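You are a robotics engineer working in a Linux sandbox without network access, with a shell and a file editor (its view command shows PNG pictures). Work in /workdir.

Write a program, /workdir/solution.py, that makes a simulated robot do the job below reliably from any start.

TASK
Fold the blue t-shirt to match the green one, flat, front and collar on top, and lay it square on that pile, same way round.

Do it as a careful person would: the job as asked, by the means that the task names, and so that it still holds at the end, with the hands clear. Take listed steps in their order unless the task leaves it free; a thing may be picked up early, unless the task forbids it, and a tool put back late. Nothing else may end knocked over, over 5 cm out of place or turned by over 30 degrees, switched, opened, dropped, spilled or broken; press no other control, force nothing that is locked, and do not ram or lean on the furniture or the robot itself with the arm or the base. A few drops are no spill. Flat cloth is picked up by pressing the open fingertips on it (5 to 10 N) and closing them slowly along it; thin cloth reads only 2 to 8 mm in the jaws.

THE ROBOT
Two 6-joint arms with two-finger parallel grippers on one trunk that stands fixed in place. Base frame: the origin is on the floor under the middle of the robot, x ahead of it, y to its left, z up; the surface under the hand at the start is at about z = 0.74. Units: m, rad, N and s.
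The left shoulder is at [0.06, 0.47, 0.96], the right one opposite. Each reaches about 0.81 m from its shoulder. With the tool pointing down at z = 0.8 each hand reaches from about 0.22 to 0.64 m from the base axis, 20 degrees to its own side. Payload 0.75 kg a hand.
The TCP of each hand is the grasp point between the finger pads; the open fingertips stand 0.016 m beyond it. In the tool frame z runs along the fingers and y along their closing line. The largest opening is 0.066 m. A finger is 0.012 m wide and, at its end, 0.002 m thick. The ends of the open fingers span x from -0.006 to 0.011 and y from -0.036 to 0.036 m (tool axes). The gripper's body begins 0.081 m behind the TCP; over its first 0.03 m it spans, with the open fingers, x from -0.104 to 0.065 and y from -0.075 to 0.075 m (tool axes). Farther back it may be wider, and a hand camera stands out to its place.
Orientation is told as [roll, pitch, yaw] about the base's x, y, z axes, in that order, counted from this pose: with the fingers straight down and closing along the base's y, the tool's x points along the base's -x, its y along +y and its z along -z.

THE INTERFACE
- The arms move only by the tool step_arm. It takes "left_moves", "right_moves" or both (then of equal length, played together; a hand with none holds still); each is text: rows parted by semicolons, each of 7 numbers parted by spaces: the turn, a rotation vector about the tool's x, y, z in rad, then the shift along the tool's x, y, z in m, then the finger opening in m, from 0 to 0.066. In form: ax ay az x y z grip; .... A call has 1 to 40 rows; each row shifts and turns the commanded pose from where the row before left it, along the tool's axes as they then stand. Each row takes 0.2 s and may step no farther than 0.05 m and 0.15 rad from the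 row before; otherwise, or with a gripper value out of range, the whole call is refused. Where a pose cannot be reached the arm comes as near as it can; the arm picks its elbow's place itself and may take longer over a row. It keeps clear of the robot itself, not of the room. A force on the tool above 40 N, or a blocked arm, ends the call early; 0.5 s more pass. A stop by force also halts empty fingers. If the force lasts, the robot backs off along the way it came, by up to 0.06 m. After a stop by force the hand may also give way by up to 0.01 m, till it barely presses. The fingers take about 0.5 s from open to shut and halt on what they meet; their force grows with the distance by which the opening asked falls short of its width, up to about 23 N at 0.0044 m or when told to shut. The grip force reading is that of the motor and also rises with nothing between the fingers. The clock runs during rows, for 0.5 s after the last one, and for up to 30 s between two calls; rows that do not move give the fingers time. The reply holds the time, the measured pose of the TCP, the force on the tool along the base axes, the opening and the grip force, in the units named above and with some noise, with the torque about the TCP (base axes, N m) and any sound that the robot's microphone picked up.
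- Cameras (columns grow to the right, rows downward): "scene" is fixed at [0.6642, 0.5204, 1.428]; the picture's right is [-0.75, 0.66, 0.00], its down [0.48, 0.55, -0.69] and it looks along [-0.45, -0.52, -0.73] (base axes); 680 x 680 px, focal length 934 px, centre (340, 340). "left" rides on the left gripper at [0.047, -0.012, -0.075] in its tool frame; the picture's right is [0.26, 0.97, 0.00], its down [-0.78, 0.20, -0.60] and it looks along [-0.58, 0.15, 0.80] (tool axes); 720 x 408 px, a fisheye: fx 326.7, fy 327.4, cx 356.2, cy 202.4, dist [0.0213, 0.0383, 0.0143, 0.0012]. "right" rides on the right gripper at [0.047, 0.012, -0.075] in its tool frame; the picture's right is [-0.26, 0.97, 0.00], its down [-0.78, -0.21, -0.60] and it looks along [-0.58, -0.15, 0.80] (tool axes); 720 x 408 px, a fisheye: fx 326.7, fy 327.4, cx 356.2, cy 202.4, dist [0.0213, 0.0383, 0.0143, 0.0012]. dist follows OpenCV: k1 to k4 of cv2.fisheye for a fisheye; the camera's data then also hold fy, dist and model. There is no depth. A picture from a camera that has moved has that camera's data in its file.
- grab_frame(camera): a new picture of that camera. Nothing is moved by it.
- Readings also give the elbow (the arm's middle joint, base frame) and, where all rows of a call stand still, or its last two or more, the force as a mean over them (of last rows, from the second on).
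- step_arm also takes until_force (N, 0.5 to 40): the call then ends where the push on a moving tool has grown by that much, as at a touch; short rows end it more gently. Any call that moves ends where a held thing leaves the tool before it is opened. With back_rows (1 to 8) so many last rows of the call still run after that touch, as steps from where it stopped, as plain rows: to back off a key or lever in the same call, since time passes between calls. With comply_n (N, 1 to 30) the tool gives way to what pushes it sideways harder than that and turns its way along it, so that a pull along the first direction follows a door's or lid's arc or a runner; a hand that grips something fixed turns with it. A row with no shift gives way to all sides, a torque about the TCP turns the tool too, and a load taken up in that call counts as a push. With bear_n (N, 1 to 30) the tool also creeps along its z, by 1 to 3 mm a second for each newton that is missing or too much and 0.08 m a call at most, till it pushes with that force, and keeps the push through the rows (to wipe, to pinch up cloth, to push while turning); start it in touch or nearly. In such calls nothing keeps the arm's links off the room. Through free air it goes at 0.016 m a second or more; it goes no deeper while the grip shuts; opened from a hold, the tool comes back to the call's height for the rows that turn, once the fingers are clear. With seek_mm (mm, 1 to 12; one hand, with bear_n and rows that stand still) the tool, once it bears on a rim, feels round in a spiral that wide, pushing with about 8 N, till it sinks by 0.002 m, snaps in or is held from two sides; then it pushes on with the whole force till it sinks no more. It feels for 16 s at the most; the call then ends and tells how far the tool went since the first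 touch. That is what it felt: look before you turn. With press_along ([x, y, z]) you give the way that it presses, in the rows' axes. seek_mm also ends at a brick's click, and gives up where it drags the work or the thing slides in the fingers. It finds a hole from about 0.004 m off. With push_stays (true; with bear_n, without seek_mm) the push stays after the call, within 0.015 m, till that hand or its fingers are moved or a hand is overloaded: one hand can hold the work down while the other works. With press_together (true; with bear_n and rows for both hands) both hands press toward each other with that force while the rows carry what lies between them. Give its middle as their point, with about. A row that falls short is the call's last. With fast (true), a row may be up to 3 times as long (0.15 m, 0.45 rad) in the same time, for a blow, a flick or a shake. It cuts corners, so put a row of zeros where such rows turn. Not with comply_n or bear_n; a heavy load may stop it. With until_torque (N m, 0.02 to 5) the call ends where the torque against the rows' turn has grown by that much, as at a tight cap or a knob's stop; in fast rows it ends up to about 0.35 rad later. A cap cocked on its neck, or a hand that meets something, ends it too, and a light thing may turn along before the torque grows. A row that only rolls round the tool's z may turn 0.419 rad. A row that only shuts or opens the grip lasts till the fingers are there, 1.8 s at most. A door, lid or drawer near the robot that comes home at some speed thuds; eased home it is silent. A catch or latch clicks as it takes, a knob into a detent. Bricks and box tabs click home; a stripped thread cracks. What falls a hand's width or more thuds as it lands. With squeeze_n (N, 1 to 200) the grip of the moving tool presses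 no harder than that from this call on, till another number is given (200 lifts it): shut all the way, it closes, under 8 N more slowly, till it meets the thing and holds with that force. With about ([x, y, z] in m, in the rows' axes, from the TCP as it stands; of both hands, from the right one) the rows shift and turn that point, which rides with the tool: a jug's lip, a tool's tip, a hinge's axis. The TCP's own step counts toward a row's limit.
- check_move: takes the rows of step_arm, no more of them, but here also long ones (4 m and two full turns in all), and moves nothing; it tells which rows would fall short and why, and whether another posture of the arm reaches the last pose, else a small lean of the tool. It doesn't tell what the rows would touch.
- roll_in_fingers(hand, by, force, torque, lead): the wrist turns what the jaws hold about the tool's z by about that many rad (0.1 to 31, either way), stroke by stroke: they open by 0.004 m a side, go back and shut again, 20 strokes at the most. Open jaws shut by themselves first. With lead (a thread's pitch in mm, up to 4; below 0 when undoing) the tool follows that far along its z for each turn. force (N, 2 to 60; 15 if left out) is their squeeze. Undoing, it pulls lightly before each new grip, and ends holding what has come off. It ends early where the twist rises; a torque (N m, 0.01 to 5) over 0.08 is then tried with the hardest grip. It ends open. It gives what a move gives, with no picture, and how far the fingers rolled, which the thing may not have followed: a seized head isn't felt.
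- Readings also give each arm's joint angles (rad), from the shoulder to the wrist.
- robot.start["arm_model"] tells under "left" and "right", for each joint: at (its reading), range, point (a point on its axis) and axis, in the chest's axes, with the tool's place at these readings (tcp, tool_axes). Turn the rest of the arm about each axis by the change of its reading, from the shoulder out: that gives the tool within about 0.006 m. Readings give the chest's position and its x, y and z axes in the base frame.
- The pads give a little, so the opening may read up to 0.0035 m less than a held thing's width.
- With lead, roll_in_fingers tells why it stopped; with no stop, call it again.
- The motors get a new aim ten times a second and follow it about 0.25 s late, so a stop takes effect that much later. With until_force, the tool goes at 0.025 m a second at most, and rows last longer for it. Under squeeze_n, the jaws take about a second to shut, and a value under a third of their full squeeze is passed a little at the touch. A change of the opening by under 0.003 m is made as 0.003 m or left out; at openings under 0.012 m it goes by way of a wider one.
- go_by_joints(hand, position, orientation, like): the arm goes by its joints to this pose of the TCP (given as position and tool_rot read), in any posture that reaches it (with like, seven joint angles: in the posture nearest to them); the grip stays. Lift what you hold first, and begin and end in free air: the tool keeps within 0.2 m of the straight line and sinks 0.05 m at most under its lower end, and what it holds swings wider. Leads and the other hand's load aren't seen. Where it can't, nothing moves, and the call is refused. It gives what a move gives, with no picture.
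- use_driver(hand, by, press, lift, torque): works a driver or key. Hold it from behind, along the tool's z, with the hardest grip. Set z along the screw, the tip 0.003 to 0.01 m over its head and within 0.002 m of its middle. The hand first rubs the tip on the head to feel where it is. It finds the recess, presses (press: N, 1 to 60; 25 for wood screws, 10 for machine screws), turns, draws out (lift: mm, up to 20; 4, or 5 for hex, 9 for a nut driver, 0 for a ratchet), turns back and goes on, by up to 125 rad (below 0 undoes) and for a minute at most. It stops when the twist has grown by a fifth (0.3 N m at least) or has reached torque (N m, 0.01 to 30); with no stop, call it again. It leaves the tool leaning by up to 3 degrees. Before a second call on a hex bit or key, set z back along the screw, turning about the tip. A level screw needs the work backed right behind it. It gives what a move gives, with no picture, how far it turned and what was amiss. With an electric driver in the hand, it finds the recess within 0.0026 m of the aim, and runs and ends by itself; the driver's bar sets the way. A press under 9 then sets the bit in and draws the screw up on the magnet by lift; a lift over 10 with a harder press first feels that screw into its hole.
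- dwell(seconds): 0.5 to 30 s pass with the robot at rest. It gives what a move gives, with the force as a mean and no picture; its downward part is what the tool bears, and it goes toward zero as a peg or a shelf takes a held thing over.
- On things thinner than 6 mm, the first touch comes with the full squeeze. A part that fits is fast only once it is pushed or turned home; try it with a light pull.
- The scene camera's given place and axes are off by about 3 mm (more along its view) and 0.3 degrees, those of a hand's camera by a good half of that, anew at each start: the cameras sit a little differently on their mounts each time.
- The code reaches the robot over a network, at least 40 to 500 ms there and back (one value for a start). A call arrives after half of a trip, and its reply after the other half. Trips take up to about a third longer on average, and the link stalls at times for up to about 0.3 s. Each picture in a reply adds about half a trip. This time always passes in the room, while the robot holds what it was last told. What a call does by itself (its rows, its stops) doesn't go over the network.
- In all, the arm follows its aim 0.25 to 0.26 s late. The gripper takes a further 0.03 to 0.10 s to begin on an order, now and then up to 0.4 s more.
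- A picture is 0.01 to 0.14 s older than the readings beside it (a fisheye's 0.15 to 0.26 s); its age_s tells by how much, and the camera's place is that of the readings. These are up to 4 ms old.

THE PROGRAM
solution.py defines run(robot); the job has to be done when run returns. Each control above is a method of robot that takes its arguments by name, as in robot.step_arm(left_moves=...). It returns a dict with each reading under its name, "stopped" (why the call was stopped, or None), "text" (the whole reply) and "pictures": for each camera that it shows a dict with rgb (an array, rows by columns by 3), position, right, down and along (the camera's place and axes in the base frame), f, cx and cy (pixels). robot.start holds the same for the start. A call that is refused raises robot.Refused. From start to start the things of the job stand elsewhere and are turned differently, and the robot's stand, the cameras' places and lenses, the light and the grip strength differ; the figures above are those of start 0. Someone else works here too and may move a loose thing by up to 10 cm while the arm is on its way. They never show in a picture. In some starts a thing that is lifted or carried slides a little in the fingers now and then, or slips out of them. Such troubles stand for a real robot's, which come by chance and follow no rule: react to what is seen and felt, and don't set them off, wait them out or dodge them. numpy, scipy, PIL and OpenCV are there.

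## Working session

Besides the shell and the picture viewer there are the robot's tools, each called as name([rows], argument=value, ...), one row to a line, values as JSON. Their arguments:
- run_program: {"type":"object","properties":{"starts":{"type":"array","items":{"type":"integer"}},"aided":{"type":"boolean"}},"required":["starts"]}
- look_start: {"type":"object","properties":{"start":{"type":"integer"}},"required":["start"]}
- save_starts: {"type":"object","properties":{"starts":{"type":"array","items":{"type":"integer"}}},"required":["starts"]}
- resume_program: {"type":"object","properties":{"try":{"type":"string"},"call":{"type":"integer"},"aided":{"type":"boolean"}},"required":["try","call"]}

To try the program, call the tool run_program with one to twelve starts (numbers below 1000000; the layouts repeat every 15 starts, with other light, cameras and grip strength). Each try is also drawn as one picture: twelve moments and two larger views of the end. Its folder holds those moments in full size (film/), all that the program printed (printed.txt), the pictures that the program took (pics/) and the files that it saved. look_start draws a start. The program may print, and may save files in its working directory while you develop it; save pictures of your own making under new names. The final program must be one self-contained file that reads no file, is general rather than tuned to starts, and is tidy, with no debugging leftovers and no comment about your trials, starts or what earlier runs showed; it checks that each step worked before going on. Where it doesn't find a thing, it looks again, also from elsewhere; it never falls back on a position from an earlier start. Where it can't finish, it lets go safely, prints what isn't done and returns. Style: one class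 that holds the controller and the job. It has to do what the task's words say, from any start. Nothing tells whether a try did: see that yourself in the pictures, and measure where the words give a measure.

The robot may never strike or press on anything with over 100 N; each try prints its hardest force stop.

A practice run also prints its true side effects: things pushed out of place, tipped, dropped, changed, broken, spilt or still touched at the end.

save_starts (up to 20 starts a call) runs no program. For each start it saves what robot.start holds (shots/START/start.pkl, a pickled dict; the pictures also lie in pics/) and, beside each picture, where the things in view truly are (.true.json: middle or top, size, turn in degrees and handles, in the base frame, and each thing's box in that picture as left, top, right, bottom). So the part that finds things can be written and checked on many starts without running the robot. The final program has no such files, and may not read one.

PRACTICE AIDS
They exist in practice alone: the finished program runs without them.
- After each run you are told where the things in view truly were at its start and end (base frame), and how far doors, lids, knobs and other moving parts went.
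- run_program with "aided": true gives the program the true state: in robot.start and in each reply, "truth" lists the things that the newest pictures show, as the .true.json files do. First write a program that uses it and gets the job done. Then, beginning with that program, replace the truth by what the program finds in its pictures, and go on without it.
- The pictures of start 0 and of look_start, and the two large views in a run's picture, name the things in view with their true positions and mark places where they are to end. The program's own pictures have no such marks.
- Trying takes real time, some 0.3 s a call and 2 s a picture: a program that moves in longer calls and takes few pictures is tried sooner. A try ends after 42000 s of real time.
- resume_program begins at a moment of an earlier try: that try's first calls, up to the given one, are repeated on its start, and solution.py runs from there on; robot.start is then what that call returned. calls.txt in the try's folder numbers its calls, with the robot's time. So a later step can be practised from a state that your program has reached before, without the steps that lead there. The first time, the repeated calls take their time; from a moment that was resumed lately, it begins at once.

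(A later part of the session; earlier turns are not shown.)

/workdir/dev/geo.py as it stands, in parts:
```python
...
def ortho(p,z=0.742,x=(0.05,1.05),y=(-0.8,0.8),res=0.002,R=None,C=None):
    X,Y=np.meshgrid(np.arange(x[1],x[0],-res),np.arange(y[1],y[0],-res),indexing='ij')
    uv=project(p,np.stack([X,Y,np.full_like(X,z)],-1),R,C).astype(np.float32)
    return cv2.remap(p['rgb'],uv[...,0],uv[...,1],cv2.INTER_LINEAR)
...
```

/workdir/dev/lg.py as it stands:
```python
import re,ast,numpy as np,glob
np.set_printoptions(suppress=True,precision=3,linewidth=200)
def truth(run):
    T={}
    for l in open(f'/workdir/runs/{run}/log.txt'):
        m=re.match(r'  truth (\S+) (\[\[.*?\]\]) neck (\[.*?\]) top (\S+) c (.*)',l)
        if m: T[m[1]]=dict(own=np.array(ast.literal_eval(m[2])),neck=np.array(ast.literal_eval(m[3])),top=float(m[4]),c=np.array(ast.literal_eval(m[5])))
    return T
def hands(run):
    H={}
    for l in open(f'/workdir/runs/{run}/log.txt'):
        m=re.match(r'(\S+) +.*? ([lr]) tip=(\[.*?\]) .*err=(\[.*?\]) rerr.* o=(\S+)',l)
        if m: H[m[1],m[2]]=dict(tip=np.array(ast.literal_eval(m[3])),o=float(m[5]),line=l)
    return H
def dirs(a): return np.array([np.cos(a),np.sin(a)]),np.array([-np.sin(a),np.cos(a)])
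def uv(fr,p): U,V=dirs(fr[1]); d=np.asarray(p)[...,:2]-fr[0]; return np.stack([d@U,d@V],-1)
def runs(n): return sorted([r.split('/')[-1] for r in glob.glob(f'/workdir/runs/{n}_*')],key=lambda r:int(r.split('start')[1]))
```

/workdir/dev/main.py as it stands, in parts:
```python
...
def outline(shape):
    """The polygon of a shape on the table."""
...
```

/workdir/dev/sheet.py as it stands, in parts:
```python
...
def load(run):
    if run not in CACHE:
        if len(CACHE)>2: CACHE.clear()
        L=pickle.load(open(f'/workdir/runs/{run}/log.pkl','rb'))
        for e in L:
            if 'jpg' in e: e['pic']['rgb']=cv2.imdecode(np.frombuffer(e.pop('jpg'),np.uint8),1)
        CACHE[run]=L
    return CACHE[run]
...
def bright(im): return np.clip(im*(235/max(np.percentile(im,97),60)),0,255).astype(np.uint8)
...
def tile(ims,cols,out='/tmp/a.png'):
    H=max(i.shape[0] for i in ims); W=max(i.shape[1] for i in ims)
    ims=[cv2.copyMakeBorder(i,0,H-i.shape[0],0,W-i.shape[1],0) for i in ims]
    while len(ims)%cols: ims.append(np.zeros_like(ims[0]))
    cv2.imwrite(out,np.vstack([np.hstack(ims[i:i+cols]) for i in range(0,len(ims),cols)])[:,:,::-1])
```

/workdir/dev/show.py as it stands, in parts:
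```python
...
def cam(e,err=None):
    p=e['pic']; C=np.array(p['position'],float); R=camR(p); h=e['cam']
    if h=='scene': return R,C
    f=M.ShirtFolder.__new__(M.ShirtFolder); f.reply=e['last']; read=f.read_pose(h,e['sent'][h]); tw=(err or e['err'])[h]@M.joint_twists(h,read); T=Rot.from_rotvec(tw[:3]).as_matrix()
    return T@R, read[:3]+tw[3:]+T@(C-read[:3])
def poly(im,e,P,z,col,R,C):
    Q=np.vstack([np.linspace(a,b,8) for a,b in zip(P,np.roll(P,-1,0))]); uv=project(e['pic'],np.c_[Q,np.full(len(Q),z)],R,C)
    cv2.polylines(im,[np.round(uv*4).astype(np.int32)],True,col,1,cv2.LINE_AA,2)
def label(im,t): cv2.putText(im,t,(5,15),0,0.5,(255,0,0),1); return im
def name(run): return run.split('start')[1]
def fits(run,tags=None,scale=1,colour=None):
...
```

View /tmp/a.png

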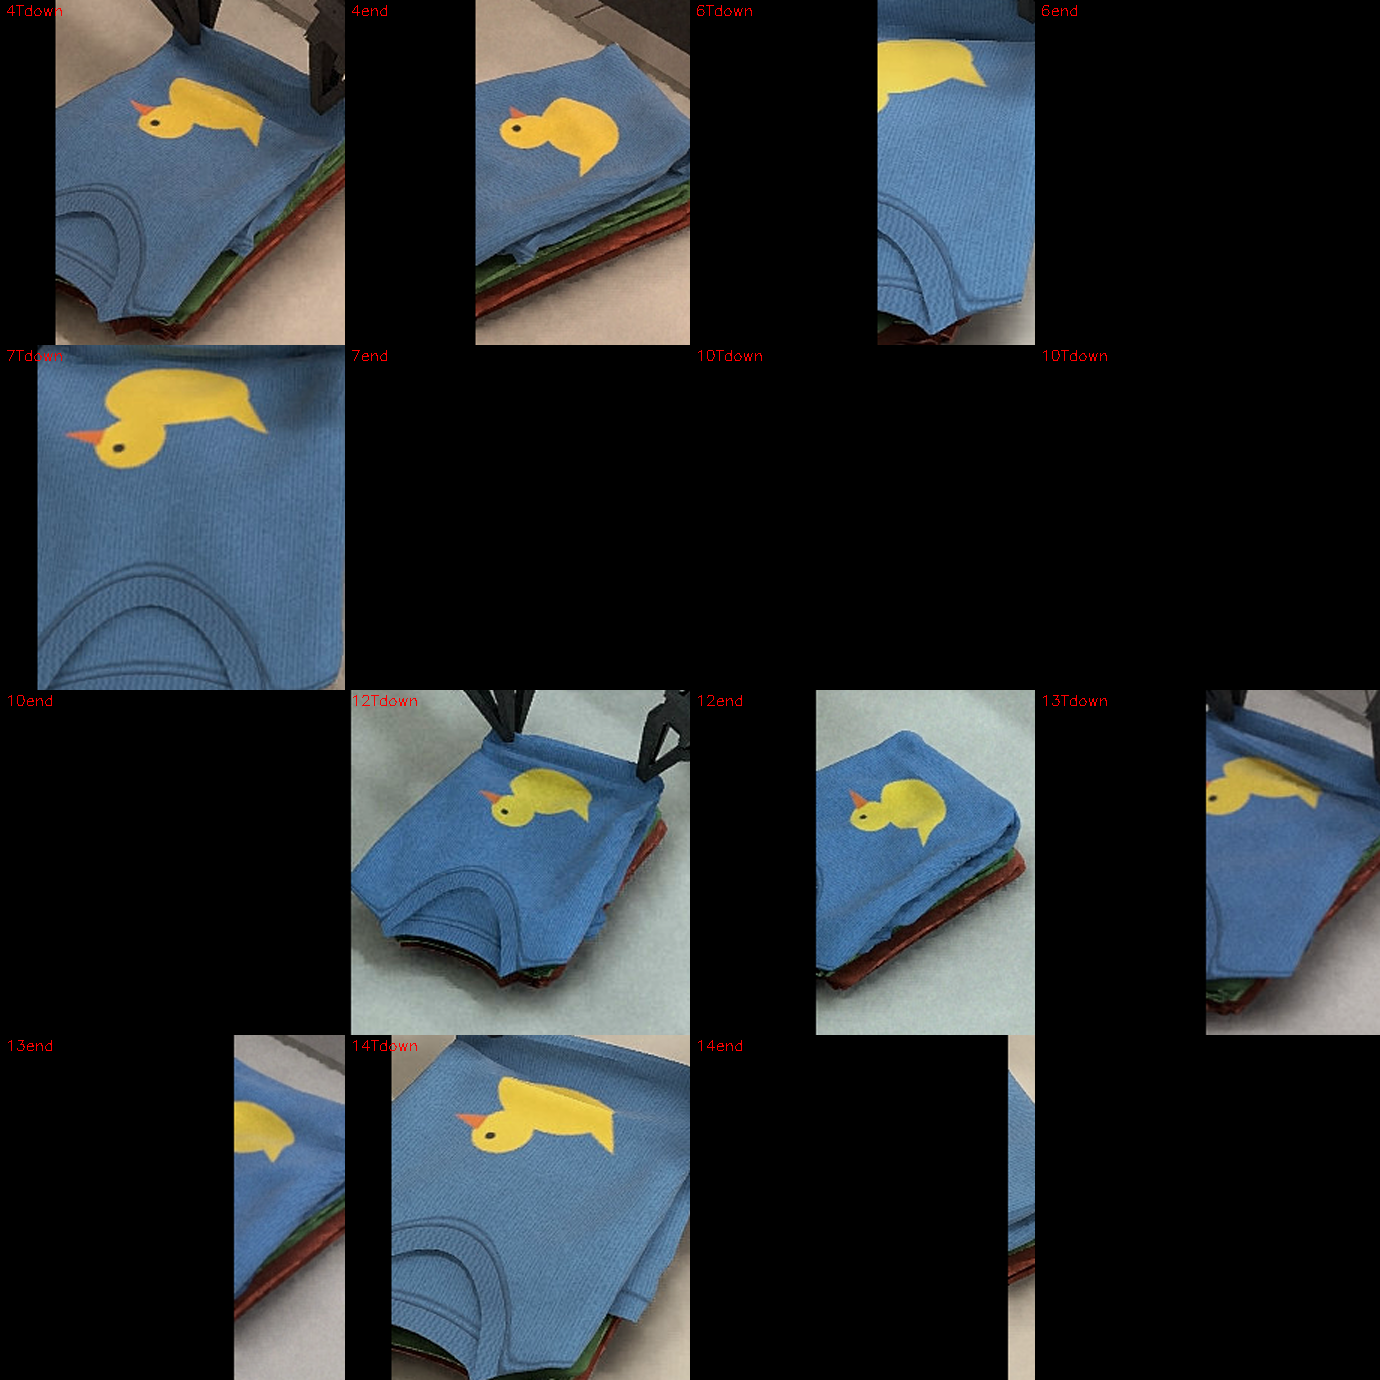

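```bash
cd /workdir/dev; cat >> show.py <<'EOF'
def merged(run,i,half=(0.27,0.27),res=0.0016,c=None,draw=True):
    L=load(run); e=L[i]; f=e['fit']; sh=f['shape'] if f['shape'] is not None else f['guess']; P=M.outline(sh); c=(P.min(0)+P.max(0))/2 if c is None else np.array(c)
    x=(c[0]-half[0],c[0]+half[0]); y=(c[1]-half[1],c[1]+half[1]); ims=[]
    for v in L[i-1:i+1]:
        R,C=cam(v); p=dict(v['pic']); p['rgb']=bright(p['rgb']); im=ortho(p,f['z'],x,y,res,R,C); ok=cv2.erode((im.max(-1)>95).astype(np.uint8),np.ones((5,5)))>0
        Y=np.arange(y[1],y[0],-res)[None,:]+0*ok; ims.append((im,ok*(1/(0.01+np.abs(Y-C[1])))))
    im=np.where((ims[0][1]>ims[1][1])[...,None],ims[0][0],ims[1][0]).copy()
    if draw:
        for q in P: cv2.circle(im,(int((y[1]-q[1])/res),int((x[1]-q[0])/res)),1,(255,255,0),-1)
    return label(im,f"{name(run)} {e['tag']} {e['n']}"+(' NONE' if f['shape'] is None else ''))
def fitidx(run,tags,colour=M.BLUE): return [i for i,e in enumerate(load(run)) if 'fit' in e and e['tag'] in tags and e['fit']['colour']==colour]
EOF
python3 - <<'EOF'
from show import *
from lg import runs
ims=[]
for r in runs('015'):
    for i in fitidx(r,['L'])[-1:]: ims.append(merged(r,i,(0.26,0.13),0.0011))
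tile(ims,6)
EOF
for k in 0 1 2 3 4 5 6 7 10 12 13 14; do echo == $k; grep -E "^FIT [RLH] |^FIT pre" ../runs/015_start$k/log.txt | cut -c1-150; done
```

```text
== 0
FIT R blue 2 fr=[0.264, 0.019] -8.0 cuts=[nan, nan, nan, 11.0, 89.0, 98.0] t=47.3 w=618 c=47
FIT L blue 2 fr=[0.256, 0.027] 0.9 cuts=[5.0, 78.0, 95.0, 11.0, 95.0, 98.0] box=[0.485, 0.026] 1.8 [0.442, 0.183] t=69.0 w=1054 c=73
FIT H blue 2 fr=[0.129, 0.022] 2.0 cuts=[219.0, 83.0, 95.0, 223.0, 107.0, 99.0] box=[0.464, 0.028] 4.8 [0.229, 0.192] t=89.8 w=1533 c=100
== 1
FIT pre blue 2 fr=[0.275, 0.055] 12.5 cuts=[nan, nan, nan, nan, nan, nan] t=36.5 w=253 c=27
FIT R blue 2 fr=[0.263, 0.015] -9.1 cuts=[nan, nan, nan, 11.0, 79.0, 83.0] t=63.4 w=755 c=53
FIT L blue 2 fr=[0.254, 0.019] 2.5 cuts=[11.0, 63.0, 87.0, 17.0, 93.0, 83.0] box=[0.486, 0.023] 5.0 [0.436, 0.163] t=91.2 w=1309 c=79
FIT H blue 2 fr=[0.251, 0.007] 4.8 cuts=[12.0, 69.0, 83.0, 20.0, 83.0, 88.0] box=[0.484, 0.022] 5.4 [0.434, 0.162] t=109.8 w=1368 c=100
FIT H blue 2 fr=[0.252, 0.007] 4.9 cuts=[14.0, 71.0, 83.0, 18.0, 82.0, 88.0] box=[0.484, 0.022] 5.3 [0.434, 0.162] t=128.1 w=1425 c=121
FIT H blue 2 fr=[0.252, 0.005] 5.1 cuts=[14.0, 72.0, 83.0, 19.0, 80.0, 87.0] box=[0.485, 0.022] 5.3 [0.434, 0.162] t=146.8 w=1484 c=142
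== 2
FIT R blue 2 fr=[0.27, 0.004] -6.6 cuts=[nan, nan, nan, 5.0, 81.0, 90.0] t=58.1 w=829 c=47
FIT L blue 2 fr=[0.255, 0.008] 1.4 cuts=[10.0, 73.0, 97.0, 10.0, 92.0, 92.0] box=[0.484, 0.011] 3.1 [0.44, 0.177] t=83.4 w=1388 c=73
FIT H blue 2 fr=[0.12, 0.018] 0.1 cuts=[221.0, 94.0, 94.0, 217.0, 106.0, 91.0] box=[0.455, 0.016] 2.2 [0.231, 0.192] t=116.0 w=2124 c=99
== 3
FIT pre blue 2 fr=[0.254, 0.199] -4.8 cuts=[nan, nan, nan, nan, nan, nan] t=34.0 w=251 c=27
FIT R blue 2 fr=[0.258, 0.004] -6.4 cuts=[nan, nan, nan, 10.0, 81.0, 89.0] t=62.2 w=872 c=53
FIT L blue 2 fr=[0.25, 0.016] 0.5 cuts=[3.0, 77.0, 94.0, 16.0, 86.0, 89.0] box=[0.48, 0.017] 1.5 [0.44, 0.173] t=84.9 w=1380 c=79
FIT H blue 2 fr=[0.251, 0.017] 0.1 cuts=[3.0, 76.0, 96.0, 15.0, 87.0, 87.0] box=[0.481, 0.017] 1.5 [0.441, 0.173] t=100.6 w=1461 c=100
FIT H blue 2 fr=[0.252, 0.018] -0.0 cuts=[2.0, 76.0, 96.0, 14.0, 88.0, 86.0] box=[0.481, 0.017] 1.5 [0.442, 0.173] t=116.3 w=1655 c=121
FIT H blue 2 fr=[0.252, 0.018] -0.1 cuts=[1.0, 75.0, 96.0, 15.0, 89.0, 86.0] box=[0.481, 0.017] 1.5 [0.442, 0.173] t=131.8 w=1772 c=142
== 4
FIT R blue 2 fr=[0.262, -0.001] -7.2 cuts=[nan, nan, nan, 10.0, 81.0, 78.0] t=66.5 w=867 c=47
FIT L blue 2 fr=[0.256, 0.009] 2.5 cuts=[8.0, 80.0, 89.0, 15.0, 81.0, 82.0] box=[0.487, 0.021] 3.0 [0.438, 0.166] t=99.4 w=1569 c=73
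FIT H blue 2 fr=[0.121, -0.009] 2.6 cuts=[217.0, 84.0, 106.0, 227.0, 82.0, 80.0] box=[0.455, 0.013] 6.1 [0.227, 0.176] t=130.4 w=2129 c=99
== 5
FIT pre blue 2 fr=[0.253, -0.051] -4.1 cuts=[nan, nan, nan, nan, nan, nan] t=36.8 w=265 c=27
FIT L blue 2 fr=[0.257, -0.014] 8.1 cuts=[6.0, 80.0, 90.0, nan, nan, nan] t=63.1 w=822 c=53
FIT R blue 2 fr=[0.248, -0.026] 0.0 cuts=[5.0, 81.0, 88.0, 11.0, 88.0, 95.0] box=[0.477, -0.029] -0.0 [0.442, 0.176] t=90.8 w=1386 c=79
FIT H blue 2 fr=[0.121, -0.039] 1.7 cuts=[213.0, 94.0, 85.0, 231.0, 105.0, 92.0] box=[0.457, -0.034] 2.2 [0.228, 0.188] t=115.0 w=1852 c=105
== 6
FIT pre blue 2 fr=[0.248, 0.121] 3.1 cuts=[nan, nan, nan, nan, nan, nan] t=46.2 w=288 c=27
FIT R blue 2 fr=[0.249, -0.003] -5.7 cuts=[nan, nan, nan, 10.0, 85.0, 84.0] t=84.7 w=1021 c=53
FIT L blue 2 fr=[0.25, 0.035] -2.7 cuts=[5.0, 66.0, 92.0, 12.0, 90.0, 85.0] box=[0.479, 0.02] -0.6 [0.442, 0.166] t=121.5 w=1744 c=79
FIT H blue 2 fr=[0.12, 0.006] 1.1 cuts=[216.0, 82.0, 92.0, 222.0, 93.0, 83.0] box=[0.455, 0.012] 3.8 [0.231, 0.175] t=157.8 w=2457 c=105
== 7
FIT pre blue 2 fr=[0.27, 0.078] -4.2 cuts=[nan, nan, nan, nan, nan, nan] t=34.6 w=229 c=27
FIT R blue 2 fr=[0.259, 0.01] -6.2 cuts=[nan, nan, nan, 6.0, 91.0, 91.0] t=57.6 w=718 c=53
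FIT L blue 2 fr=[0.253, 0.009] 2.5 cuts=[6.0, 81.0, 93.0, 11.0, 93.0, 95.0] box=[0.482, 0.016] 3.2 [0.442, 0.181] t=80.8 w=1200 c=79
FIT H blue 2 fr=[0.12, -0.003] 2.0 cuts=[212.0, 88.0, 103.0, 224.0, 95.0, 93.0] box=[0.454, 0.01] 4.3 [0.232, 0.19] t=102.0 w=1642 c=105
== 10
FIT pre blue 2 fr=[0.297, 0.236] -17.4 cuts=[nan, nan, nan, nan, nan, nan] t=32.8 w=214 c=27
FIT R blue 2 fr=[0.265, 0.008] -5.9 cuts=[nan, nan, nan, 11.0, 70.0, 91.0] t=55.9 w=682 c=53
FIT L blue 2 fr=[0.258, 0.017] 1.7 cuts=[9.0, 68.0, 90.0, 16.0, 72.0, 92.0] box=[0.489, 0.023] 1.9 [0.437, 0.161] t=77.8 w=1102 c=79
FIT H blue 2 fr=[0.116, -0.008] 5.9 cuts=[234.0, 73.0, 85.0, 231.0, 94.0, 96.0] box=[0.456, 0.02] 7.4 [0.218, 0.174] t=97.4 w=1540 c=105
== 12
FIT R blue 2 fr=[0.267, 0.011] -9.1 cuts=[nan, nan, nan, 8.0, 87.0, 80.0] t=53.9 w=679 c=47
FIT L blue 2 fr=[0.252, 0.03] -0.3 cuts=[9.0, 71.0, 100.0, 8.0, 90.0, 84.0] box=[0.481, 0.029] 2.2 [0.441, 0.173] t=80.6 w=1212 c=73
FIT H blue 2 fr=[0.105, 0.034] -2.2 cuts=[230.0, 86.0, 100.0, 232.0, 92.0, 86.0] box=[0.445, 0.023] 0.8 [0.219, 0.182] t=104.4 w=1672 c=99
== 13
FIT R blue 2 fr=[0.255, 0.002] -5.6 cuts=[nan, nan, nan, 13.0, 83.0, 100.0] t=64.4 w=877 c=47
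FIT L blue 2 fr=[0.244, 0.013] 0.5 cuts=[12.0, 77.0, 96.0, 17.0, 88.0, 106.0] box=[0.476, 0.01] 0.5 [0.435, 0.183] t=93.6 w=1497 c=73
FIT H blue 2 fr=[0.108, -0.002] 1.9 cuts=[220.0, 94.0, 100.0, 235.0, 96.0, 98.0] box=[0.446, 0.01] 2.5 [0.223, 0.194] t=120.6 w=2032 c=99
== 14
FIT pre blue 2 fr=[0.26, 0.052] 1.5 cuts=[nan, nan, nan, nan, nan, nan] t=35.7 w=222 c=27
FIT R blue 2 fr=[0.257, 0.018] -8.2 cuts=[nan, nan, nan, 11.0, 94.0, 86.0] t=65.8 w=851 c=53
FIT L blue 2 fr=[0.251, 0.032] -1.1 cuts=[5.0, 81.0, 102.0, 11.0, 100.0, 87.0] box=[0.48, 0.027] 1.3 [0.442, 0.186] t=91.1 w=1349 c=79
FIT H blue 2 fr=[0.112, 0.012] 2.5 cuts=[226.0, 97.0, 97.0, 229.0, 108.0, 97.0] box=[0.45, 0.024] 4.1 [0.223, 0.2] t=115.3 w=1871 c=105
```

View /tmp/a.png

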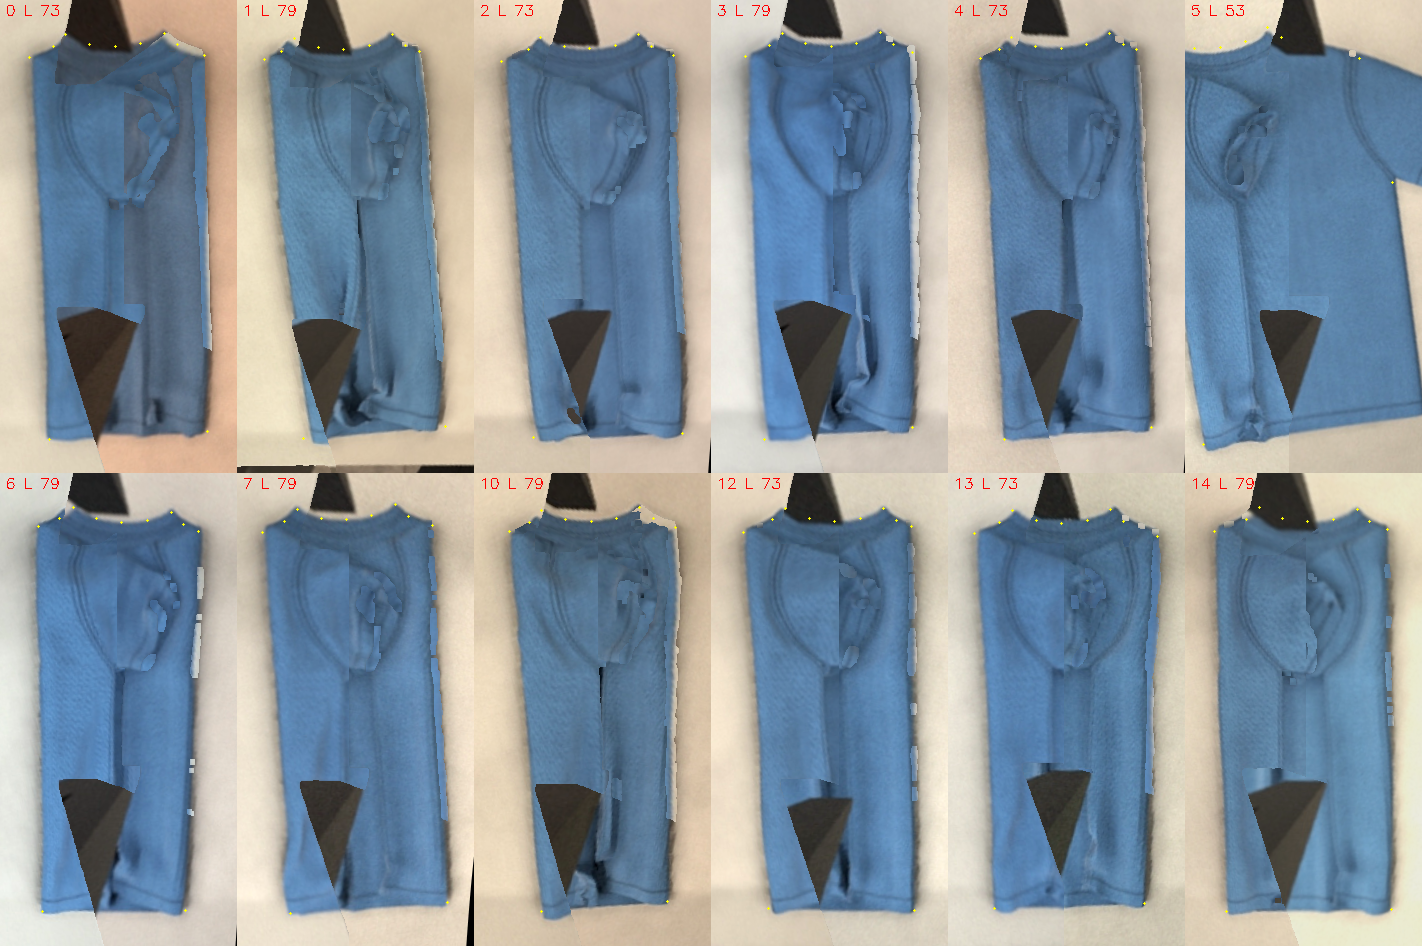

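```bash
cd /workdir/dev; cat >> show.py <<'EOF'
def single(run,i,k=0,half=(0.15,0.15),res=0.0011):
    L=load(run); e=L[i]; f=e['fit']; sh=f['shape'] if f['shape'] is not None else f['guess']; P=M.outline(sh); c=(P.min(0)+P.max(0))/2
    x=(c[0]-half[0],c[0]+half[0]); y=(c[1]-half[1],c[1]+half[1]); v=L[i-k]; R,C=cam(v); p=dict(v['pic']); p['rgb']=bright(p['rgb']); im=ortho(p,f['z'],x,y,res,R,C)
    for q in P: cv2.circle(im,(int((y[1]-q[1])/res),int((x[1]-q[0])/res)),1,(255,255,0),-1)
    return label(im,f"{name(run)} {e['tag']} {v['cam'][0]} {e['n']}"+(' NONE' if f['shape'] is None else ''))
EOF
python3 - <<'EOF'
from show import *
from lg import runs
ims=[]
for r in runs('015'):
    if not fitidx(r,['W']): continue
    i=fitidx(r,['H'])[-1]; j=fitidx(r,['W'])[-1]
    ims+=[single(r,i,1,(.145,.125)),single(r,j,1,(.145,.125)),single(r,j,0,(.145,.125))]
tile(ims,6)
EOF
for k in 0 2 5 6 7 10 12 13 14; do echo == $k; grep -E "^FIT [WPT] |^PUSH|^TURN|pile|shift T" ../runs/015_start$k/log.txt | cut -c1-150; done
```

```text
== 0
  pile {'green': ([0.499, -0.256], 7.0), 'red': ([0.501, -0.26], 5.0)}
TURN goal [0.37  0.093 3.142]
FIT W blue 2 fr=[0.436, 0.401] -92.8 cuts=[217.0, 78.0, 99.0, 227.0, 103.0, 93.0] box=[0.416, 0.066] -88.6 [0.228, 0.186] t=105.9 w=1784 c=106
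FIT W blue 2 fr=[0.692, 0.058] -185.9 cuts=[214.0, 85.0, 100.0, 222.0, 104.0, 94.0] box=[0.36, 0.095] 177.7 [0.232, 0.191] t=121.6 w=2025 c=112
FIT W green 2 fr=[0.167, -0.302] 8.2 cuts=[228.0, 81.0, 92.0, 231.0, 89.0, 94.0] box=[0.503, -0.256] 9.3 [0.221, 0.178] t=129.1 w=2042 c=117
  pile {'green': ([0.499, -0.256], 7.0), 'red': ([0.501, -0.26], 5.0)}
PUSH [ 0.503 -0.256] 9.3 goal [ 0.443 -0.189] 15.0 expect [ 0.443 -0.189] 15.0
FIT P green 2 fr=[0.126, -0.26] 14.0 cuts=[228.0, 79.0, 92.0, 229.0, 92.0, 95.0] box=[0.456, -0.182] 15.2 [0.221, 0.179] t=146.9 w=2085 c=125
  pile {'green': ([0.452, -0.182], 13.0), 'red': ([0.452, -0.18], 11.0)}
  shift T right None
FIT T blue 2 fr=[0.692, 0.055] -186.4 cuts=[214.0, 83.0, 100.0, 223.0, 106.0, 94.0] box=[0.36, 0.095] 177.6 [0.232, 0.192] t=159.2 w=2117 c=136
  shift T right None
FIT T blue 2 fr=[0.692, 0.053] -186.8 cuts=[213.0, 82.0, 101.0, 224.0, 106.0, 94.0] box=[0.36, 0.095] 177.5 [0.232, 0.191] t=168.1 w=2143 c=147
  shift T right None
FIT T blue 2 fr=[0.692, 0.05] -187.1 cuts=[213.0, 80.0, 100.0, 225.0, 100.0, 96.0] box=[0.361, 0.094] 176.3 [0.232, 0.188] t=177.0 w=2171 c=158
== 2
  pile {'green': ([0.411, -0.404], 8.0), 'red': ([0.413, -0.408], 5.0)}
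TURN goal [0.37  0.08  3.142]
FIT W blue 2 fr=[0.424, 0.379] -91.1 cuts=[214.0, 91.0, 93.0, 217.0, 89.0, 91.0] box=[0.419, 0.047] -91.2 [0.235, 0.182] t=132.8 w=2394 c=105
FIT W blue 2 fr=[0.704, 0.055] -183.7 cuts=[216.0, 85.0, 94.0, 217.0, 108.0, 91.0] box=[0.372, 0.081] 179.8 [0.234, 0.189] t=149.2 w=2627 c=111
FIT W green 2 fr=[0.083, -0.448] 7.7 cuts=[227.0, 82.0, 92.0, 229.0, 90.0, 94.0] box=[0.419, -0.405] 8.5 [0.222, 0.179] t=157.3 w=2646 c=116
  pile {'green': ([0.411, -0.404], 8.0), 'red': ([0.413, -0.408], 5.0)}
PUSH [ 0.419 -0.405] 8.5 goal [ 0.398 -0.212] 10.0 expect [ 0.398 -0.212] 10.0
FIT P green 2 fr=[0.049, -0.291] 14.7 cuts=[227.0, 82.0, 92.0, 229.0, 90.0, 95.0] box=[0.377, -0.207] 15.6 [0.222, 0.179] t=175.0 w=2696 c=124
  pile {'green': ([0.369, -0.208], 15.0), 'red': ([0.37, -0.206], 12.0)}
PUSH [ 0.377 -0.207] 15.6 goal [ 0.395 -0.15 ] 10.0 expect [ 0.395 -0.15 ] 10.0
FIT P green 2 fr=[0.036, -0.206] 10.3 cuts=[227.0, 82.0, 92.0, 229.0, 90.0, 94.0] box=[0.37, -0.148] 11.2 [0.222, 0.179] t=191.4 w=2734 c=132
  pile {'green': ([0.361, -0.149], 10.0), 'red': ([0.363, -0.146], 8.0)}
PUSH [ 0.37  -0.148] 11.2 goal [ 0.395 -0.083] 0.0 expect [ 0.395 -0.083] 0.0
FIT P green 2 fr=[0.03, -0.082] 0.9 cuts=[228.0, 82.0, 92.0, 228.0, 90.0, 95.0] box=[0.369, -0.079] 1.6 [0.222, 0.18] t=207.7 w=2790 c=140
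  pile {'green': ([0.36, -0.08], 1.0), 'red': ([0.359, -0.083], -2.0)}
PUSH [ 0.369 -0.079] 1.6 goal [ 0.396 -0.031] 0.0 expect [ 0.396 -0.031] -0.0
FIT P green 2 fr=[0.037, -0.042] 2.7 cuts=[228.0, 83.0, 93.0, 228.0, 88.0, 94.0] box=[0.376, -0.028] 3.3 [0.222, 0.179] t=223.6 w=2848 c=148
  pile {'green': ([0.367, -0.029], 3.0), 'red': ([0.368, -0.03], 0.0)}
Not done: the pile could not be pushed within reach of both hands
== 5
  pile {'green': ([0.44, -0.46], 31.0), 'red': ([0.442, -0.471], 28.0)}
TURN goal [0.37  0.08  3.142]
FIT W blue 2 fr=[0.439, 0.352] -93.9 cuts=[211.0, 89.0, 84.0, 209.0, 86.0, 100.0] box=[0.413, 0.024] -96.5 [0.24, 0.18] t=131.9 w=2111 c=111
FIT W blue 2 fr=[0.696, 0.063] -182.5 cuts=[212.0, 89.0, 89.0, 221.0, 88.0, 95.0] box=[0.363, 0.079] 176.5 [0.233, 0.18] t=147.6 w=2337 c=117
FIT W green 2 fr=[0.147, -0.636] 31.0 cuts=[228.0, 78.0, 90.0, 230.0, 92.0, 95.0] box=[0.44, -0.464] 32.3 [0.221, 0.178] t=155.8 w=2358 c=122
  pile {'green': ([0.44, -0.46], 31.0), 'red': ([0.442, -0.471], 28.0)}
PUSH [ 0.44  -0.464] 32.3 goal [ 0.395 -0.218] 12.5 expect [ 0.395 -0.218] 12.5
FIT P green 2 fr=[0.037, -0.309] 15.8 cuts=[228.0, 80.0, 91.0, 230.0, 92.0, 95.0] box=[0.365, -0.221] 16.9 [0.221, 0.178] t=174.5 w=2411 c=130
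  pile {'green': ([0.363, -0.213], 15.0), 'red': ([0.364, -0.211], 13.0)}
PUSH [ 0.365 -0.221] 16.9 goal [ 0.395 -0.131] 0.0 expect [ 0.395 -0.131] 0.0
FIT P green 2 fr=[0.024, -0.142] 3.2 cuts=[228.0, 80.0, 93.0, 229.0, 91.0, 95.0] box=[0.362, -0.126] 4.5 [0.222, 0.18] t=191.1 w=2457 c=138
  pile {'green': ([0.359, -0.118], 3.0), 'red': ([0.36, -0.12], 1.0)}
PUSH [ 0.362 -0.126] 4.5 goal [ 0.397 -0.06 ] 0.0 expect [ 0.397 -0.06 ] 0.0
FIT P green 2 fr=[0.03, -0.066] 2.3 cuts=[227.0, 81.0, 93.0, 228.0, 92.0, 95.0] box=[0.368, -0.056] 3.6 [0.222, 0.18] t=207.1 w=2531 c=146
  pile {'green': ([0.364, -0.049], 2.0), 'red': ([0.364, -0.05], 1.0)}
PUSH [ 0.368 -0.056] 3.6 goal [ 0.397 -0.003] 0.0 expect [ 0.397 -0.003] -0.0
FIT P green 2 fr=[0.034, -0.009] 2.1 cuts=[229.0, 80.0, 93.0, 229.0, 91.0, 95.0] box=[0.373, 0.0] 3.4 [0.221, 0.18] t=222.8 w=2600 c=154
  pile {'green': ([0.367, 0.007], 2.0), 'red': ([0.368, 0.006], 1.0)}
Not done: the pile could not be pushed within reach of both hands
== 6
  pile {'green': ([0.468, -0.355], 14.0), 'red': ([0.47, -0.357], 11.0)}
TURN goal [0.37  0.08  3.142]
FIT W blue 2 fr=[0.446, 0.382] -96.3 cuts=[217.0, 82.0, 88.0, 225.0, 86.0, 88.0] box=[0.408, 0.049] -95.8 [0.229, 0.172] t=177.2 w=2711 c=111
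FIT W blue 2 fr=[0.694, 0.054] -184.3 cuts=[211.0, 85.0, 90.0, 222.0, 89.0, 86.0] box=[0.362, 0.078] 176.8 [0.234, 0.175] t=195.2 w=2901 c=117
FIT W green 2 fr=[0.14, -0.427] 13.6 cuts=[228.0, 78.0, 92.0, 229.0, 92.0, 95.0] box=[0.47, -0.351] 15.2 [0.221, 0.179] t=205.8 w=2923 c=122
  pile {'green': ([0.468, -0.355], 14.0), 'red': ([0.47, -0.357], 11.0)}
PUSH [ 0.47  -0.351] 15.2 goal [ 0.405 -0.216] 12.5 expect [ 0.405 -0.216] 12.5
FIT P green 2 fr=[0.075, -0.294] 14.9 cuts=[228.0, 79.0, 91.0, 229.0, 92.0, 96.0] box=[0.404, -0.211] 16.2 [0.221, 0.179] t=226.4 w=2975 c=130
  pile {'green': ([0.402, -0.215], 15.0), 'red': ([0.402, -0.213], 13.0)}
  shift T right [ 2. 15.]
  shift T left [ 2. -0.]
FIT T blue 2 fr=[0.084, -0.319] -337.8 cuts=[207.0, 90.0, 89.0, 201.0, 86.0, 119.0] box=[0.389, -0.203] 17.9 [0.245, 0.192] t=279.4 w=3659 c=162
  pile {'green': ([0.402, -0.215], 15.0), 'red': ([0.402, -0.213], 13.0)}
PUSH [ 0.404 -0.211] 16.2 goal [ 0.47  -0.351] 15.2 expect [ 0.47  -0.351] 15.2
FIT P blue 2 fr=[0.143, -0.446] -340.1 cuts=[206.0, 91.0, 82.0, 199.0, 84.0, 118.0] box=[0.452, -0.343] 14.3 [0.247, 0.187] t=298.3 w=3761 c=170
  pile {'green': ([0.463, -0.353], 13.0), 'red': ([0.462, -0.345], 12.0)}
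== 7
  pile {'green': ([0.467, -0.42], -12.0), 'red': ([0.463, -0.431], -15.0)}
TURN goal [0.37  0.08  3.142]
FIT W blue 2 fr=[0.424, 0.377] -93.2 cuts=[216.0, 106.0, 106.0, 215.0, 77.0, 96.0] box=[0.414, 0.044] -95.7 [0.235, 0.192] t=118.9 w=1909 c=111
FIT W blue 2 fr=[0.702, 0.048] -185.6 cuts=[212.0, 98.0, 111.0, 221.0, 95.0, 95.0] box=[0.37, 0.075] 176.2 [0.233, 0.199] t=134.3 w=2105 c=117
FIT W green 2 fr=[0.13, -0.346] -12.2 cuts=[229.0, 82.0, 92.0, 229.0, 90.0, 93.0] box=[0.461, -0.419] -11.1 [0.221, 0.178] t=142.1 w=2125 c=122
  pile {'green': ([0.467, -0.42], -12.0), 'red': ([0.463, -0.431], -15.0)}
PUSH [ 0.461 -0.419] -11.1 goal [ 0.397 -0.214] 10.0 expect [ 0.397 -0.214] 10.0
FIT P green 2 fr=[0.08, -0.28] 13.3 cuts=[228.0, 79.0, 92.0, 230.0, 92.0, 95.0] box=[0.411, -0.206] 14.6 [0.221, 0.179] t=158.9 w=2171 c=130
  pile {'green': ([0.416, -0.206], 13.0), 'red': ([0.416, -0.204], 11.0)}
  shift T right [ 3. 17.]
  shift T left [ -1. -17.]
FIT T blue 2 fr=[0.082, -0.304] -342.5 cuts=[212.0, 113.0, 91.0, 206.0, 93.0, 121.0] box=[0.397, -0.208] 11.0 [0.24, 0.209] t=193.8 w=2781 c=162
  pile {'green': ([0.416, -0.206], 13.0), 'red': ([0.416, -0.204], 11.0)}
PUSH [ 0.411 -0.206] 14.6 goal [ 0.461 -0.419] -11.1 expect [ 0.461 -0.419] -11.1
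FIT P blue 2 fr=[0.117, -0.372] -366.7 cuts=[211.0, 108.0, 93.0, 204.0, 93.0, 118.0] box=[0.443, -0.414] -11.9 [0.242, 0.206] t=210.5 w=2905 c=170
  pile {'green': ([0.462, -0.415], -11.0), 'red': ([0.459, -0.411], -14.0)}
== 10
  pile {'green': ([0.421, -0.257], 1.0), 'red': ([0.42, -0.266], -2.0)}
TURN goal [0.37  0.08  3.142]
FIT W blue 2 fr=[0.436, 0.394] -92.5 cuts=[226.0, 70.0, 85.0, 224.0, 90.0, 96.0] box=[0.414, 0.057] -91.2 [0.225, 0.171] t=113.7 w=1811 c=111
FIT W blue 2 fr=[0.705, 0.065] -182.6 cuts=[231.0, 75.0, 87.0, 229.0, 92.0, 95.0] box=[0.365, 0.086] 178.8 [0.22, 0.174] t=129.4 w=2044 c=117
FIT W green 2 fr=[0.084, -0.264] 0.4 cuts=[230.0, 80.0, 91.0, 230.0, 88.0, 93.0] box=[0.424, -0.264] 1.4 [0.22, 0.176] t=136.7 w=2062 c=122
  pile {'green': ([0.421, -0.257], 1.0), 'red': ([0.42, -0.266], -2.0)}
PUSH [ 0.424 -0.264] 1.4 goal [ 0.397 -0.216] 10.0 expect [ 0.397 -0.216] 10.0
FIT P green 2 fr=[0.091, -0.298] 17.8 cuts=[228.0, 77.0, 89.0, 231.0, 92.0, 96.0] box=[0.417, -0.199] 18.9 [0.221, 0.177] t=151.8 w=2102 c=130
  pile {'green': ([0.413, -0.193], 18.0), 'red': ([0.415, -0.197], 16.0)}
  shift T right None
FIT T blue 2 fr=[0.704, 0.062] -183.1 cuts=[229.0, 74.0, 88.0, 230.0, 95.0, 93.0] box=[0.365, 0.086] 179.1 [0.221, 0.175] t=162.2 w=2133 c=141
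  shift T right [-1.  0.]
  shift T left [-2. -6.]
FIT T blue 2 fr=[0.091, -0.273] -349.5 cuts=[215.0, 72.0, 141.0, 236.0, 87.0, 85.0] box=[0.418, -0.2] 20.5 [0.222, 0.192] t=194.0 w=2693 c=173
  pile {'green': ([0.413, -0.193], 18.0), 'red': ([0.415, -0.197], 16.0)}
PUSH [ 0.417 -0.199] 18.9 goal [ 0.424 -0.264] 1.4 expect [ 0.424 -0.264] 1.4
FIT P blue 2 fr=[0.091, -0.195] -373.2 cuts=[207.0, 57.0, 143.0, 301.0, 91.0, 85.0] box=[0.431, -0.266] 1.9 [0.194, 0.188] t=207.8 w=2769 c=181
  pile {'green': ([0.414, -0.253], -3.0), 'red': ([0.415, -0.253], -1.0)}
== 12
  pile {'green': ([0.514, -0.313], -2.0), 'red': ([0.513, -0.324], -5.0)}
TURN goal [0.37  0.1   3.142]
FIT W blue 2 fr=[0.43, 0.398] -93.9 cuts=[221.0, 85.0, 97.0, 229.0, 89.0, 84.0] box=[0.41, 0.061] -91.4 [0.225, 0.177] t=121.1 w=1923 c=105
FIT W blue 2 fr=[0.713, 0.13] -174.4 cuts=[228.0, 93.0, 94.0, 231.0, 90.0, 86.0] box=[0.375, 0.094] -173.5 [0.22, 0.182] t=137.8 w=2137 c=111
FIT W green 2 fr=[0.192, -0.296] -2.0 cuts=[229.0, 82.0, 92.0, 227.0, 91.0, 94.0] box=[0.53, -0.31] -1.0 [0.222, 0.179] t=146.0 w=2157 c=116
  pile {'green': ([0.514, -0.313], -2.0), 'red': ([0.513, -0.324], -5.0)}
PUSH [ 0.53 -0.31] -1.0 goal [ 0.443 -0.194] 15.0 expect [ 0.443 -0.194] 15.0
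FIT P green 2 fr=[0.159, -0.28] 18.1 cuts=[226.0, 78.0, 91.0, 229.0, 93.0, 96.0] box=[0.482, -0.18] 19.6 [0.222, 0.179] t=162.9 w=2204 c=124
  pile {'green': ([0.467, -0.183], 18.0), 'red': ([0.467, -0.184], 16.0)}
  shift T right [-4. 10.]
  shift T left [ 1. -2.]
FIT T blue 2 fr=[0.166, -0.303] 21.8 cuts=[222.0, 90.0, 105.0, 220.0, 81.0, 118.0] box=[0.478, -0.18] 18.7 [0.229, 0.196] t=200.7 w=2847 c=156
  pile {'green': ([0.467, -0.183], 18.0), 'red': ([0.467, -0.184], 16.0)}
PUSH [ 0.482 -0.18 ] 19.6 goal [ 0.53 -0.31] -1.0 expect [ 0.53 -0.31] -1.0
FIT P blue 2 fr=[0.18, -0.292] -1.4 cuts=[219.0, 92.0, 102.0, 220.0, 82.0, 116.0] box=[0.514, -0.302] -4.8 [0.231, 0.196] t=216.8 w=2945 c=164
  pile {'green': ([0.501, -0.306], -4.0), 'red': ([0.5, -0.306], -3.0)}
== 13
  pile {'green': ([0.394, -0.259], 6.0), 'red': ([0.396, -0.264], 3.0)}
TURN goal [0.37  0.08  3.142]
FIT W blue 2 fr=[0.442, 0.381] -94.0 cuts=[218.0, 86.0, 94.0, 224.0, 93.0, 105.0] box=[0.414, 0.047] -94.6 [0.229, 0.19] t=138.1 w=2311 c=105
FIT W blue 2 fr=[0.708, 0.055] -184.0 cuts=[220.0, 92.0, 102.0, 232.0, 107.0, 96.0] box=[0.372, 0.08] 179.1 [0.224, 0.198] t=154.4 w=2518 c=111
FIT W green 2 fr=[0.06, -0.287] 5.0 cuts=[229.0, 80.0, 91.0, 231.0, 90.0, 93.0] box=[0.399, -0.26] 6.3 [0.22, 0.177] t=163.4 w=2538 c=116
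  pile {'green': ([0.395, -0.26], 5.0), 'red': ([0.396, -0.264], 3.0)}
PUSH [ 0.399 -0.26 ] 6.3 goal [ 0.395 -0.21 ] 7.5 expect [ 0.395 -0.21 ] 7.5
FIT P green 2 fr=[0.056, -0.26] 11.1 cuts=[229.0, 79.0, 91.0, 231.0, 92.0, 94.0] box=[0.391, -0.199] 12.4 [0.22, 0.178] t=180.0 w=2581 c=124
  pile {'green': ([0.387, -0.199], 11.0), 'red': ([0.389, -0.2], 10.0)}
  shift T right [ 3. 12.]
  shift T left [-8.  0.]
FIT T blue 2 fr=[0.057, -0.298] -343.7 cuts=[230.0, 103.0, 109.0, 216.0, 73.0, 127.0] box=[0.379, -0.202] 9.7 [0.227, 0.206] t=221.9 w=3337 c=156
  pile {'green': ([0.387, -0.199], 11.0), 'red': ([0.389, -0.2], 10.0)}
PUSH [ 0.391 -0.199] 12.4 goal [ 0.399 -0.26 ] 6.3 expect [ 0.399 -0.26 ] 6.3
FIT P blue 2 fr=[0.054, -0.311] -351.9 cuts=[231.0, 103.0, 107.0, 213.0, 73.0, 126.0] box=[0.386, -0.262] 1.1 [0.228, 0.204] t=238.4 w=3418 c=164
  pile {'green': ([0.394, -0.259], 3.0), 'red': ([0.397, -0.255], 4.0)}
== 14
  pile {'green': ([0.456, -0.423], -15.0), 'red': ([0.452, -0.431], -18.0)}
TURN goal [0.37  0.08  3.142]
FIT W blue 2 fr=[0.441, 0.387] -95.2 cuts=[221.0, 95.0, 96.0, 223.0, 96.0, 93.0] box=[0.411, 0.053] -94.5 [0.228, 0.19] t=132.2 w=2124 c=111
FIT W blue 2 fr=[0.702, 0.049] -185.4 cuts=[223.0, 97.0, 100.0, 226.0, 100.0, 90.0] box=[0.366, 0.079] 176.3 [0.226, 0.193] t=147.8 w=2339 c=117
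FIT W green 2 fr=[0.129, -0.329] -15.6 cuts=[229.0, 81.0, 92.0, 230.0, 90.0, 92.0] box=[0.456, -0.422] -14.4 [0.22, 0.177] t=156.0 w=2359 c=122
  pile {'green': ([0.456, -0.423], -15.0), 'red': ([0.452, -0.431], -18.0)}
PUSH [ 0.456 -0.422] -14.4 goal [ 0.397 -0.215] 10.0 expect [ 0.397 -0.215] 10.0
FIT P green 2 fr=[0.091, -0.276] 13.6 cuts=[228.0, 78.0, 91.0, 232.0, 92.0, 94.0] box=[0.422, -0.2] 15.2 [0.22, 0.177] t=173.3 w=2408 c=130
  pile {'green': ([0.423, -0.2], 14.0), 'red': ([0.423, -0.199], 11.0)}
  shift T right [ 4. 11.]
  shift T left [ 3. -3.]
FIT T blue 2 fr=[0.086, -0.275] -348.1 cuts=[216.0, 93.0, 105.0, 223.0, 96.0, 109.0] box=[0.414, -0.208] 11.8 [0.231, 0.202] t=210.6 w=3008 c=162
  pile {'green': ([0.423, -0.2], 14.0), 'red': ([0.423, -0.199], 11.0)}
PUSH [ 0.422 -0.2  ] 15.2 goal [ 0.456 -0.422] -14.4 expect [ 0.456 -0.422] -14.4
FIT P blue 2 fr=[0.126, -0.3] -380.3 cuts=[214.0, 96.0, 104.0, 222.0, 93.0, 108.0] box=[0.439, -0.416] -21.3 [0.232, 0.2] t=227.8 w=3113 c=170
  pile {'green': ([0.451, -0.414], -18.0), 'red': ([0.449, -0.414], -17.0)}
```

View /tmp/a.png

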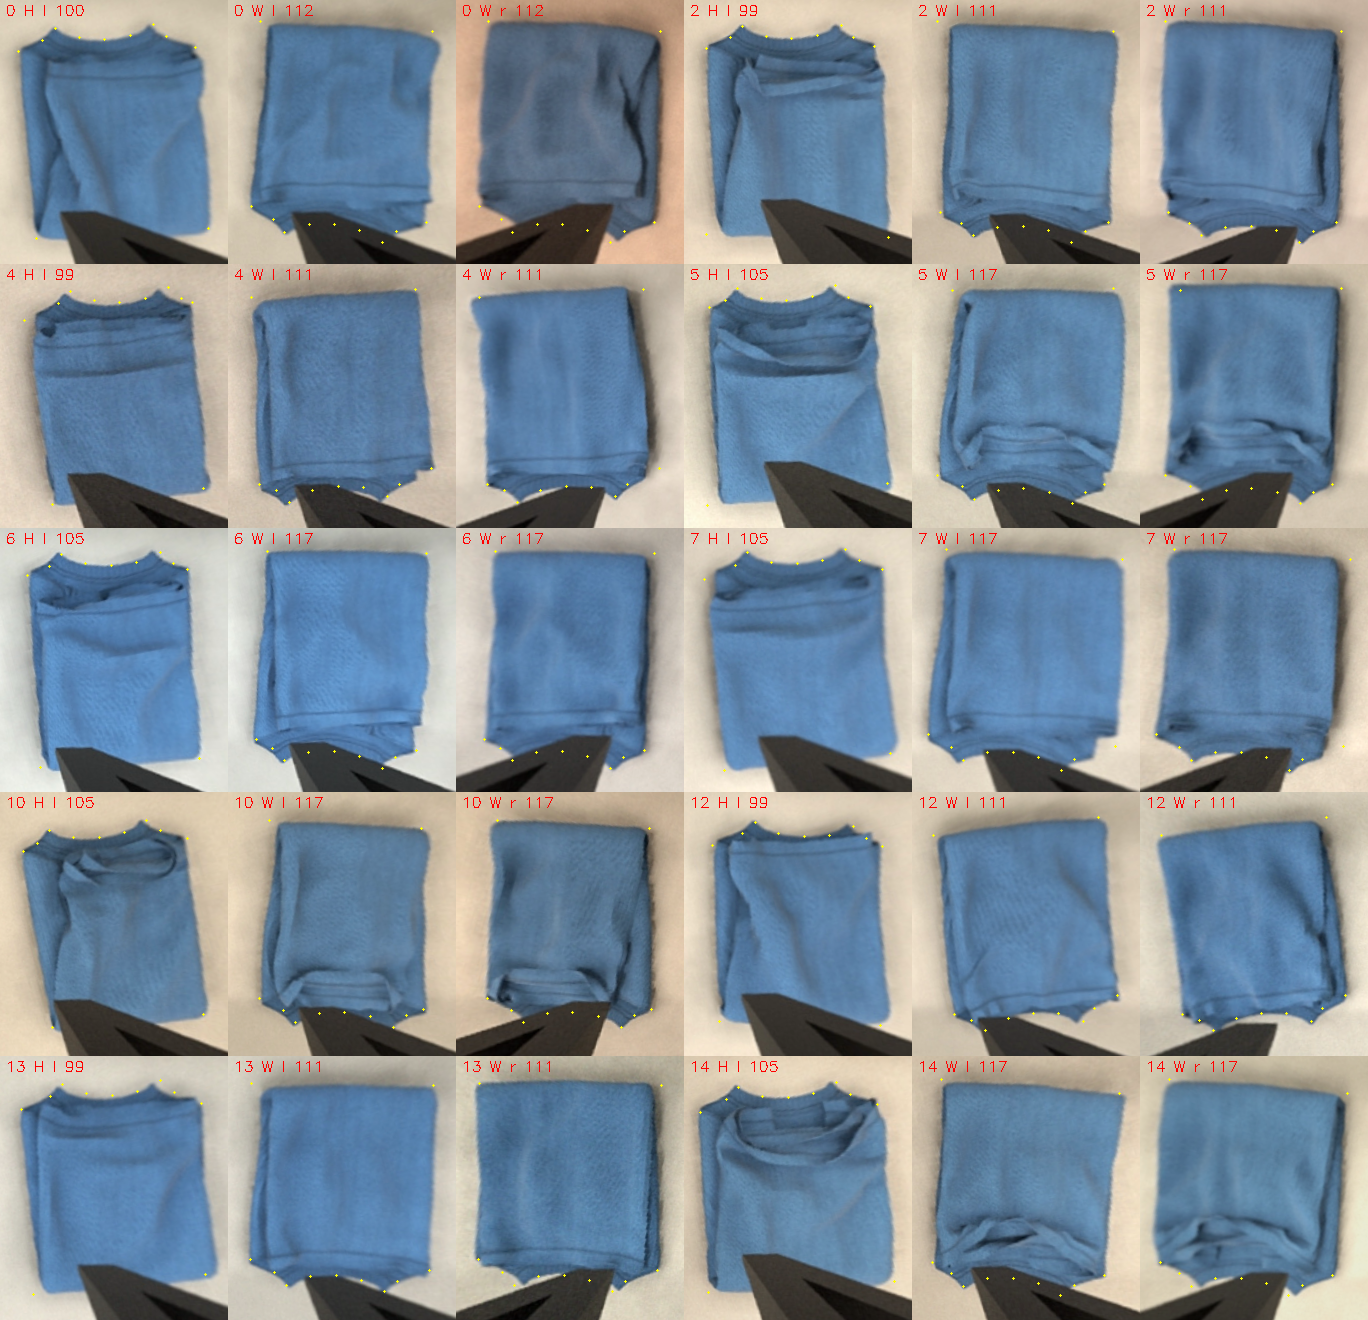

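```bash
cd /workdir/dev; cat >> show.py <<'EOF'
def corners(run,tags,scale=0.63,cams=('left','right')):
    out=[]
    for e in load(run):
        if 'corner' in e and e['tag'] in tags and e['cam'] in cams:
            k=e['corner']; im=bright(e['pic']['rgb']); R,C=cam(e); P=M.outline(k['shape']); poly(im,e,P,k['z'],(255,0,0),R,C)
            if k['shift'] is not None: poly(im,e,P+k['shift'],k['z'],(255,255,0),R,C)
            out.append(label(cv2.resize(im,None,fx=scale,fy=scale,interpolation=cv2.INTER_AREA),f"{name(run)} {e['tag']} {e['cam'][0]} {e['n']}"))
    return out
EOF
python3 - <<'EOF'
from show import *
ims=[]
ims+=corners('015_start0',['T'])[:1]+corners('015_start10',['T'])[:2]+corners('015_start4',['T'])+corners('015_start7',['T'])+corners('015_start6',['T'])
ims+=fits('015_start4',['P'],0.63,M.BLUE)[:2]+fits('015_start10',['P'],0.63,M.BLUE)[:1]
tile(ims,3)
EOF
```

```text
(no output)
```

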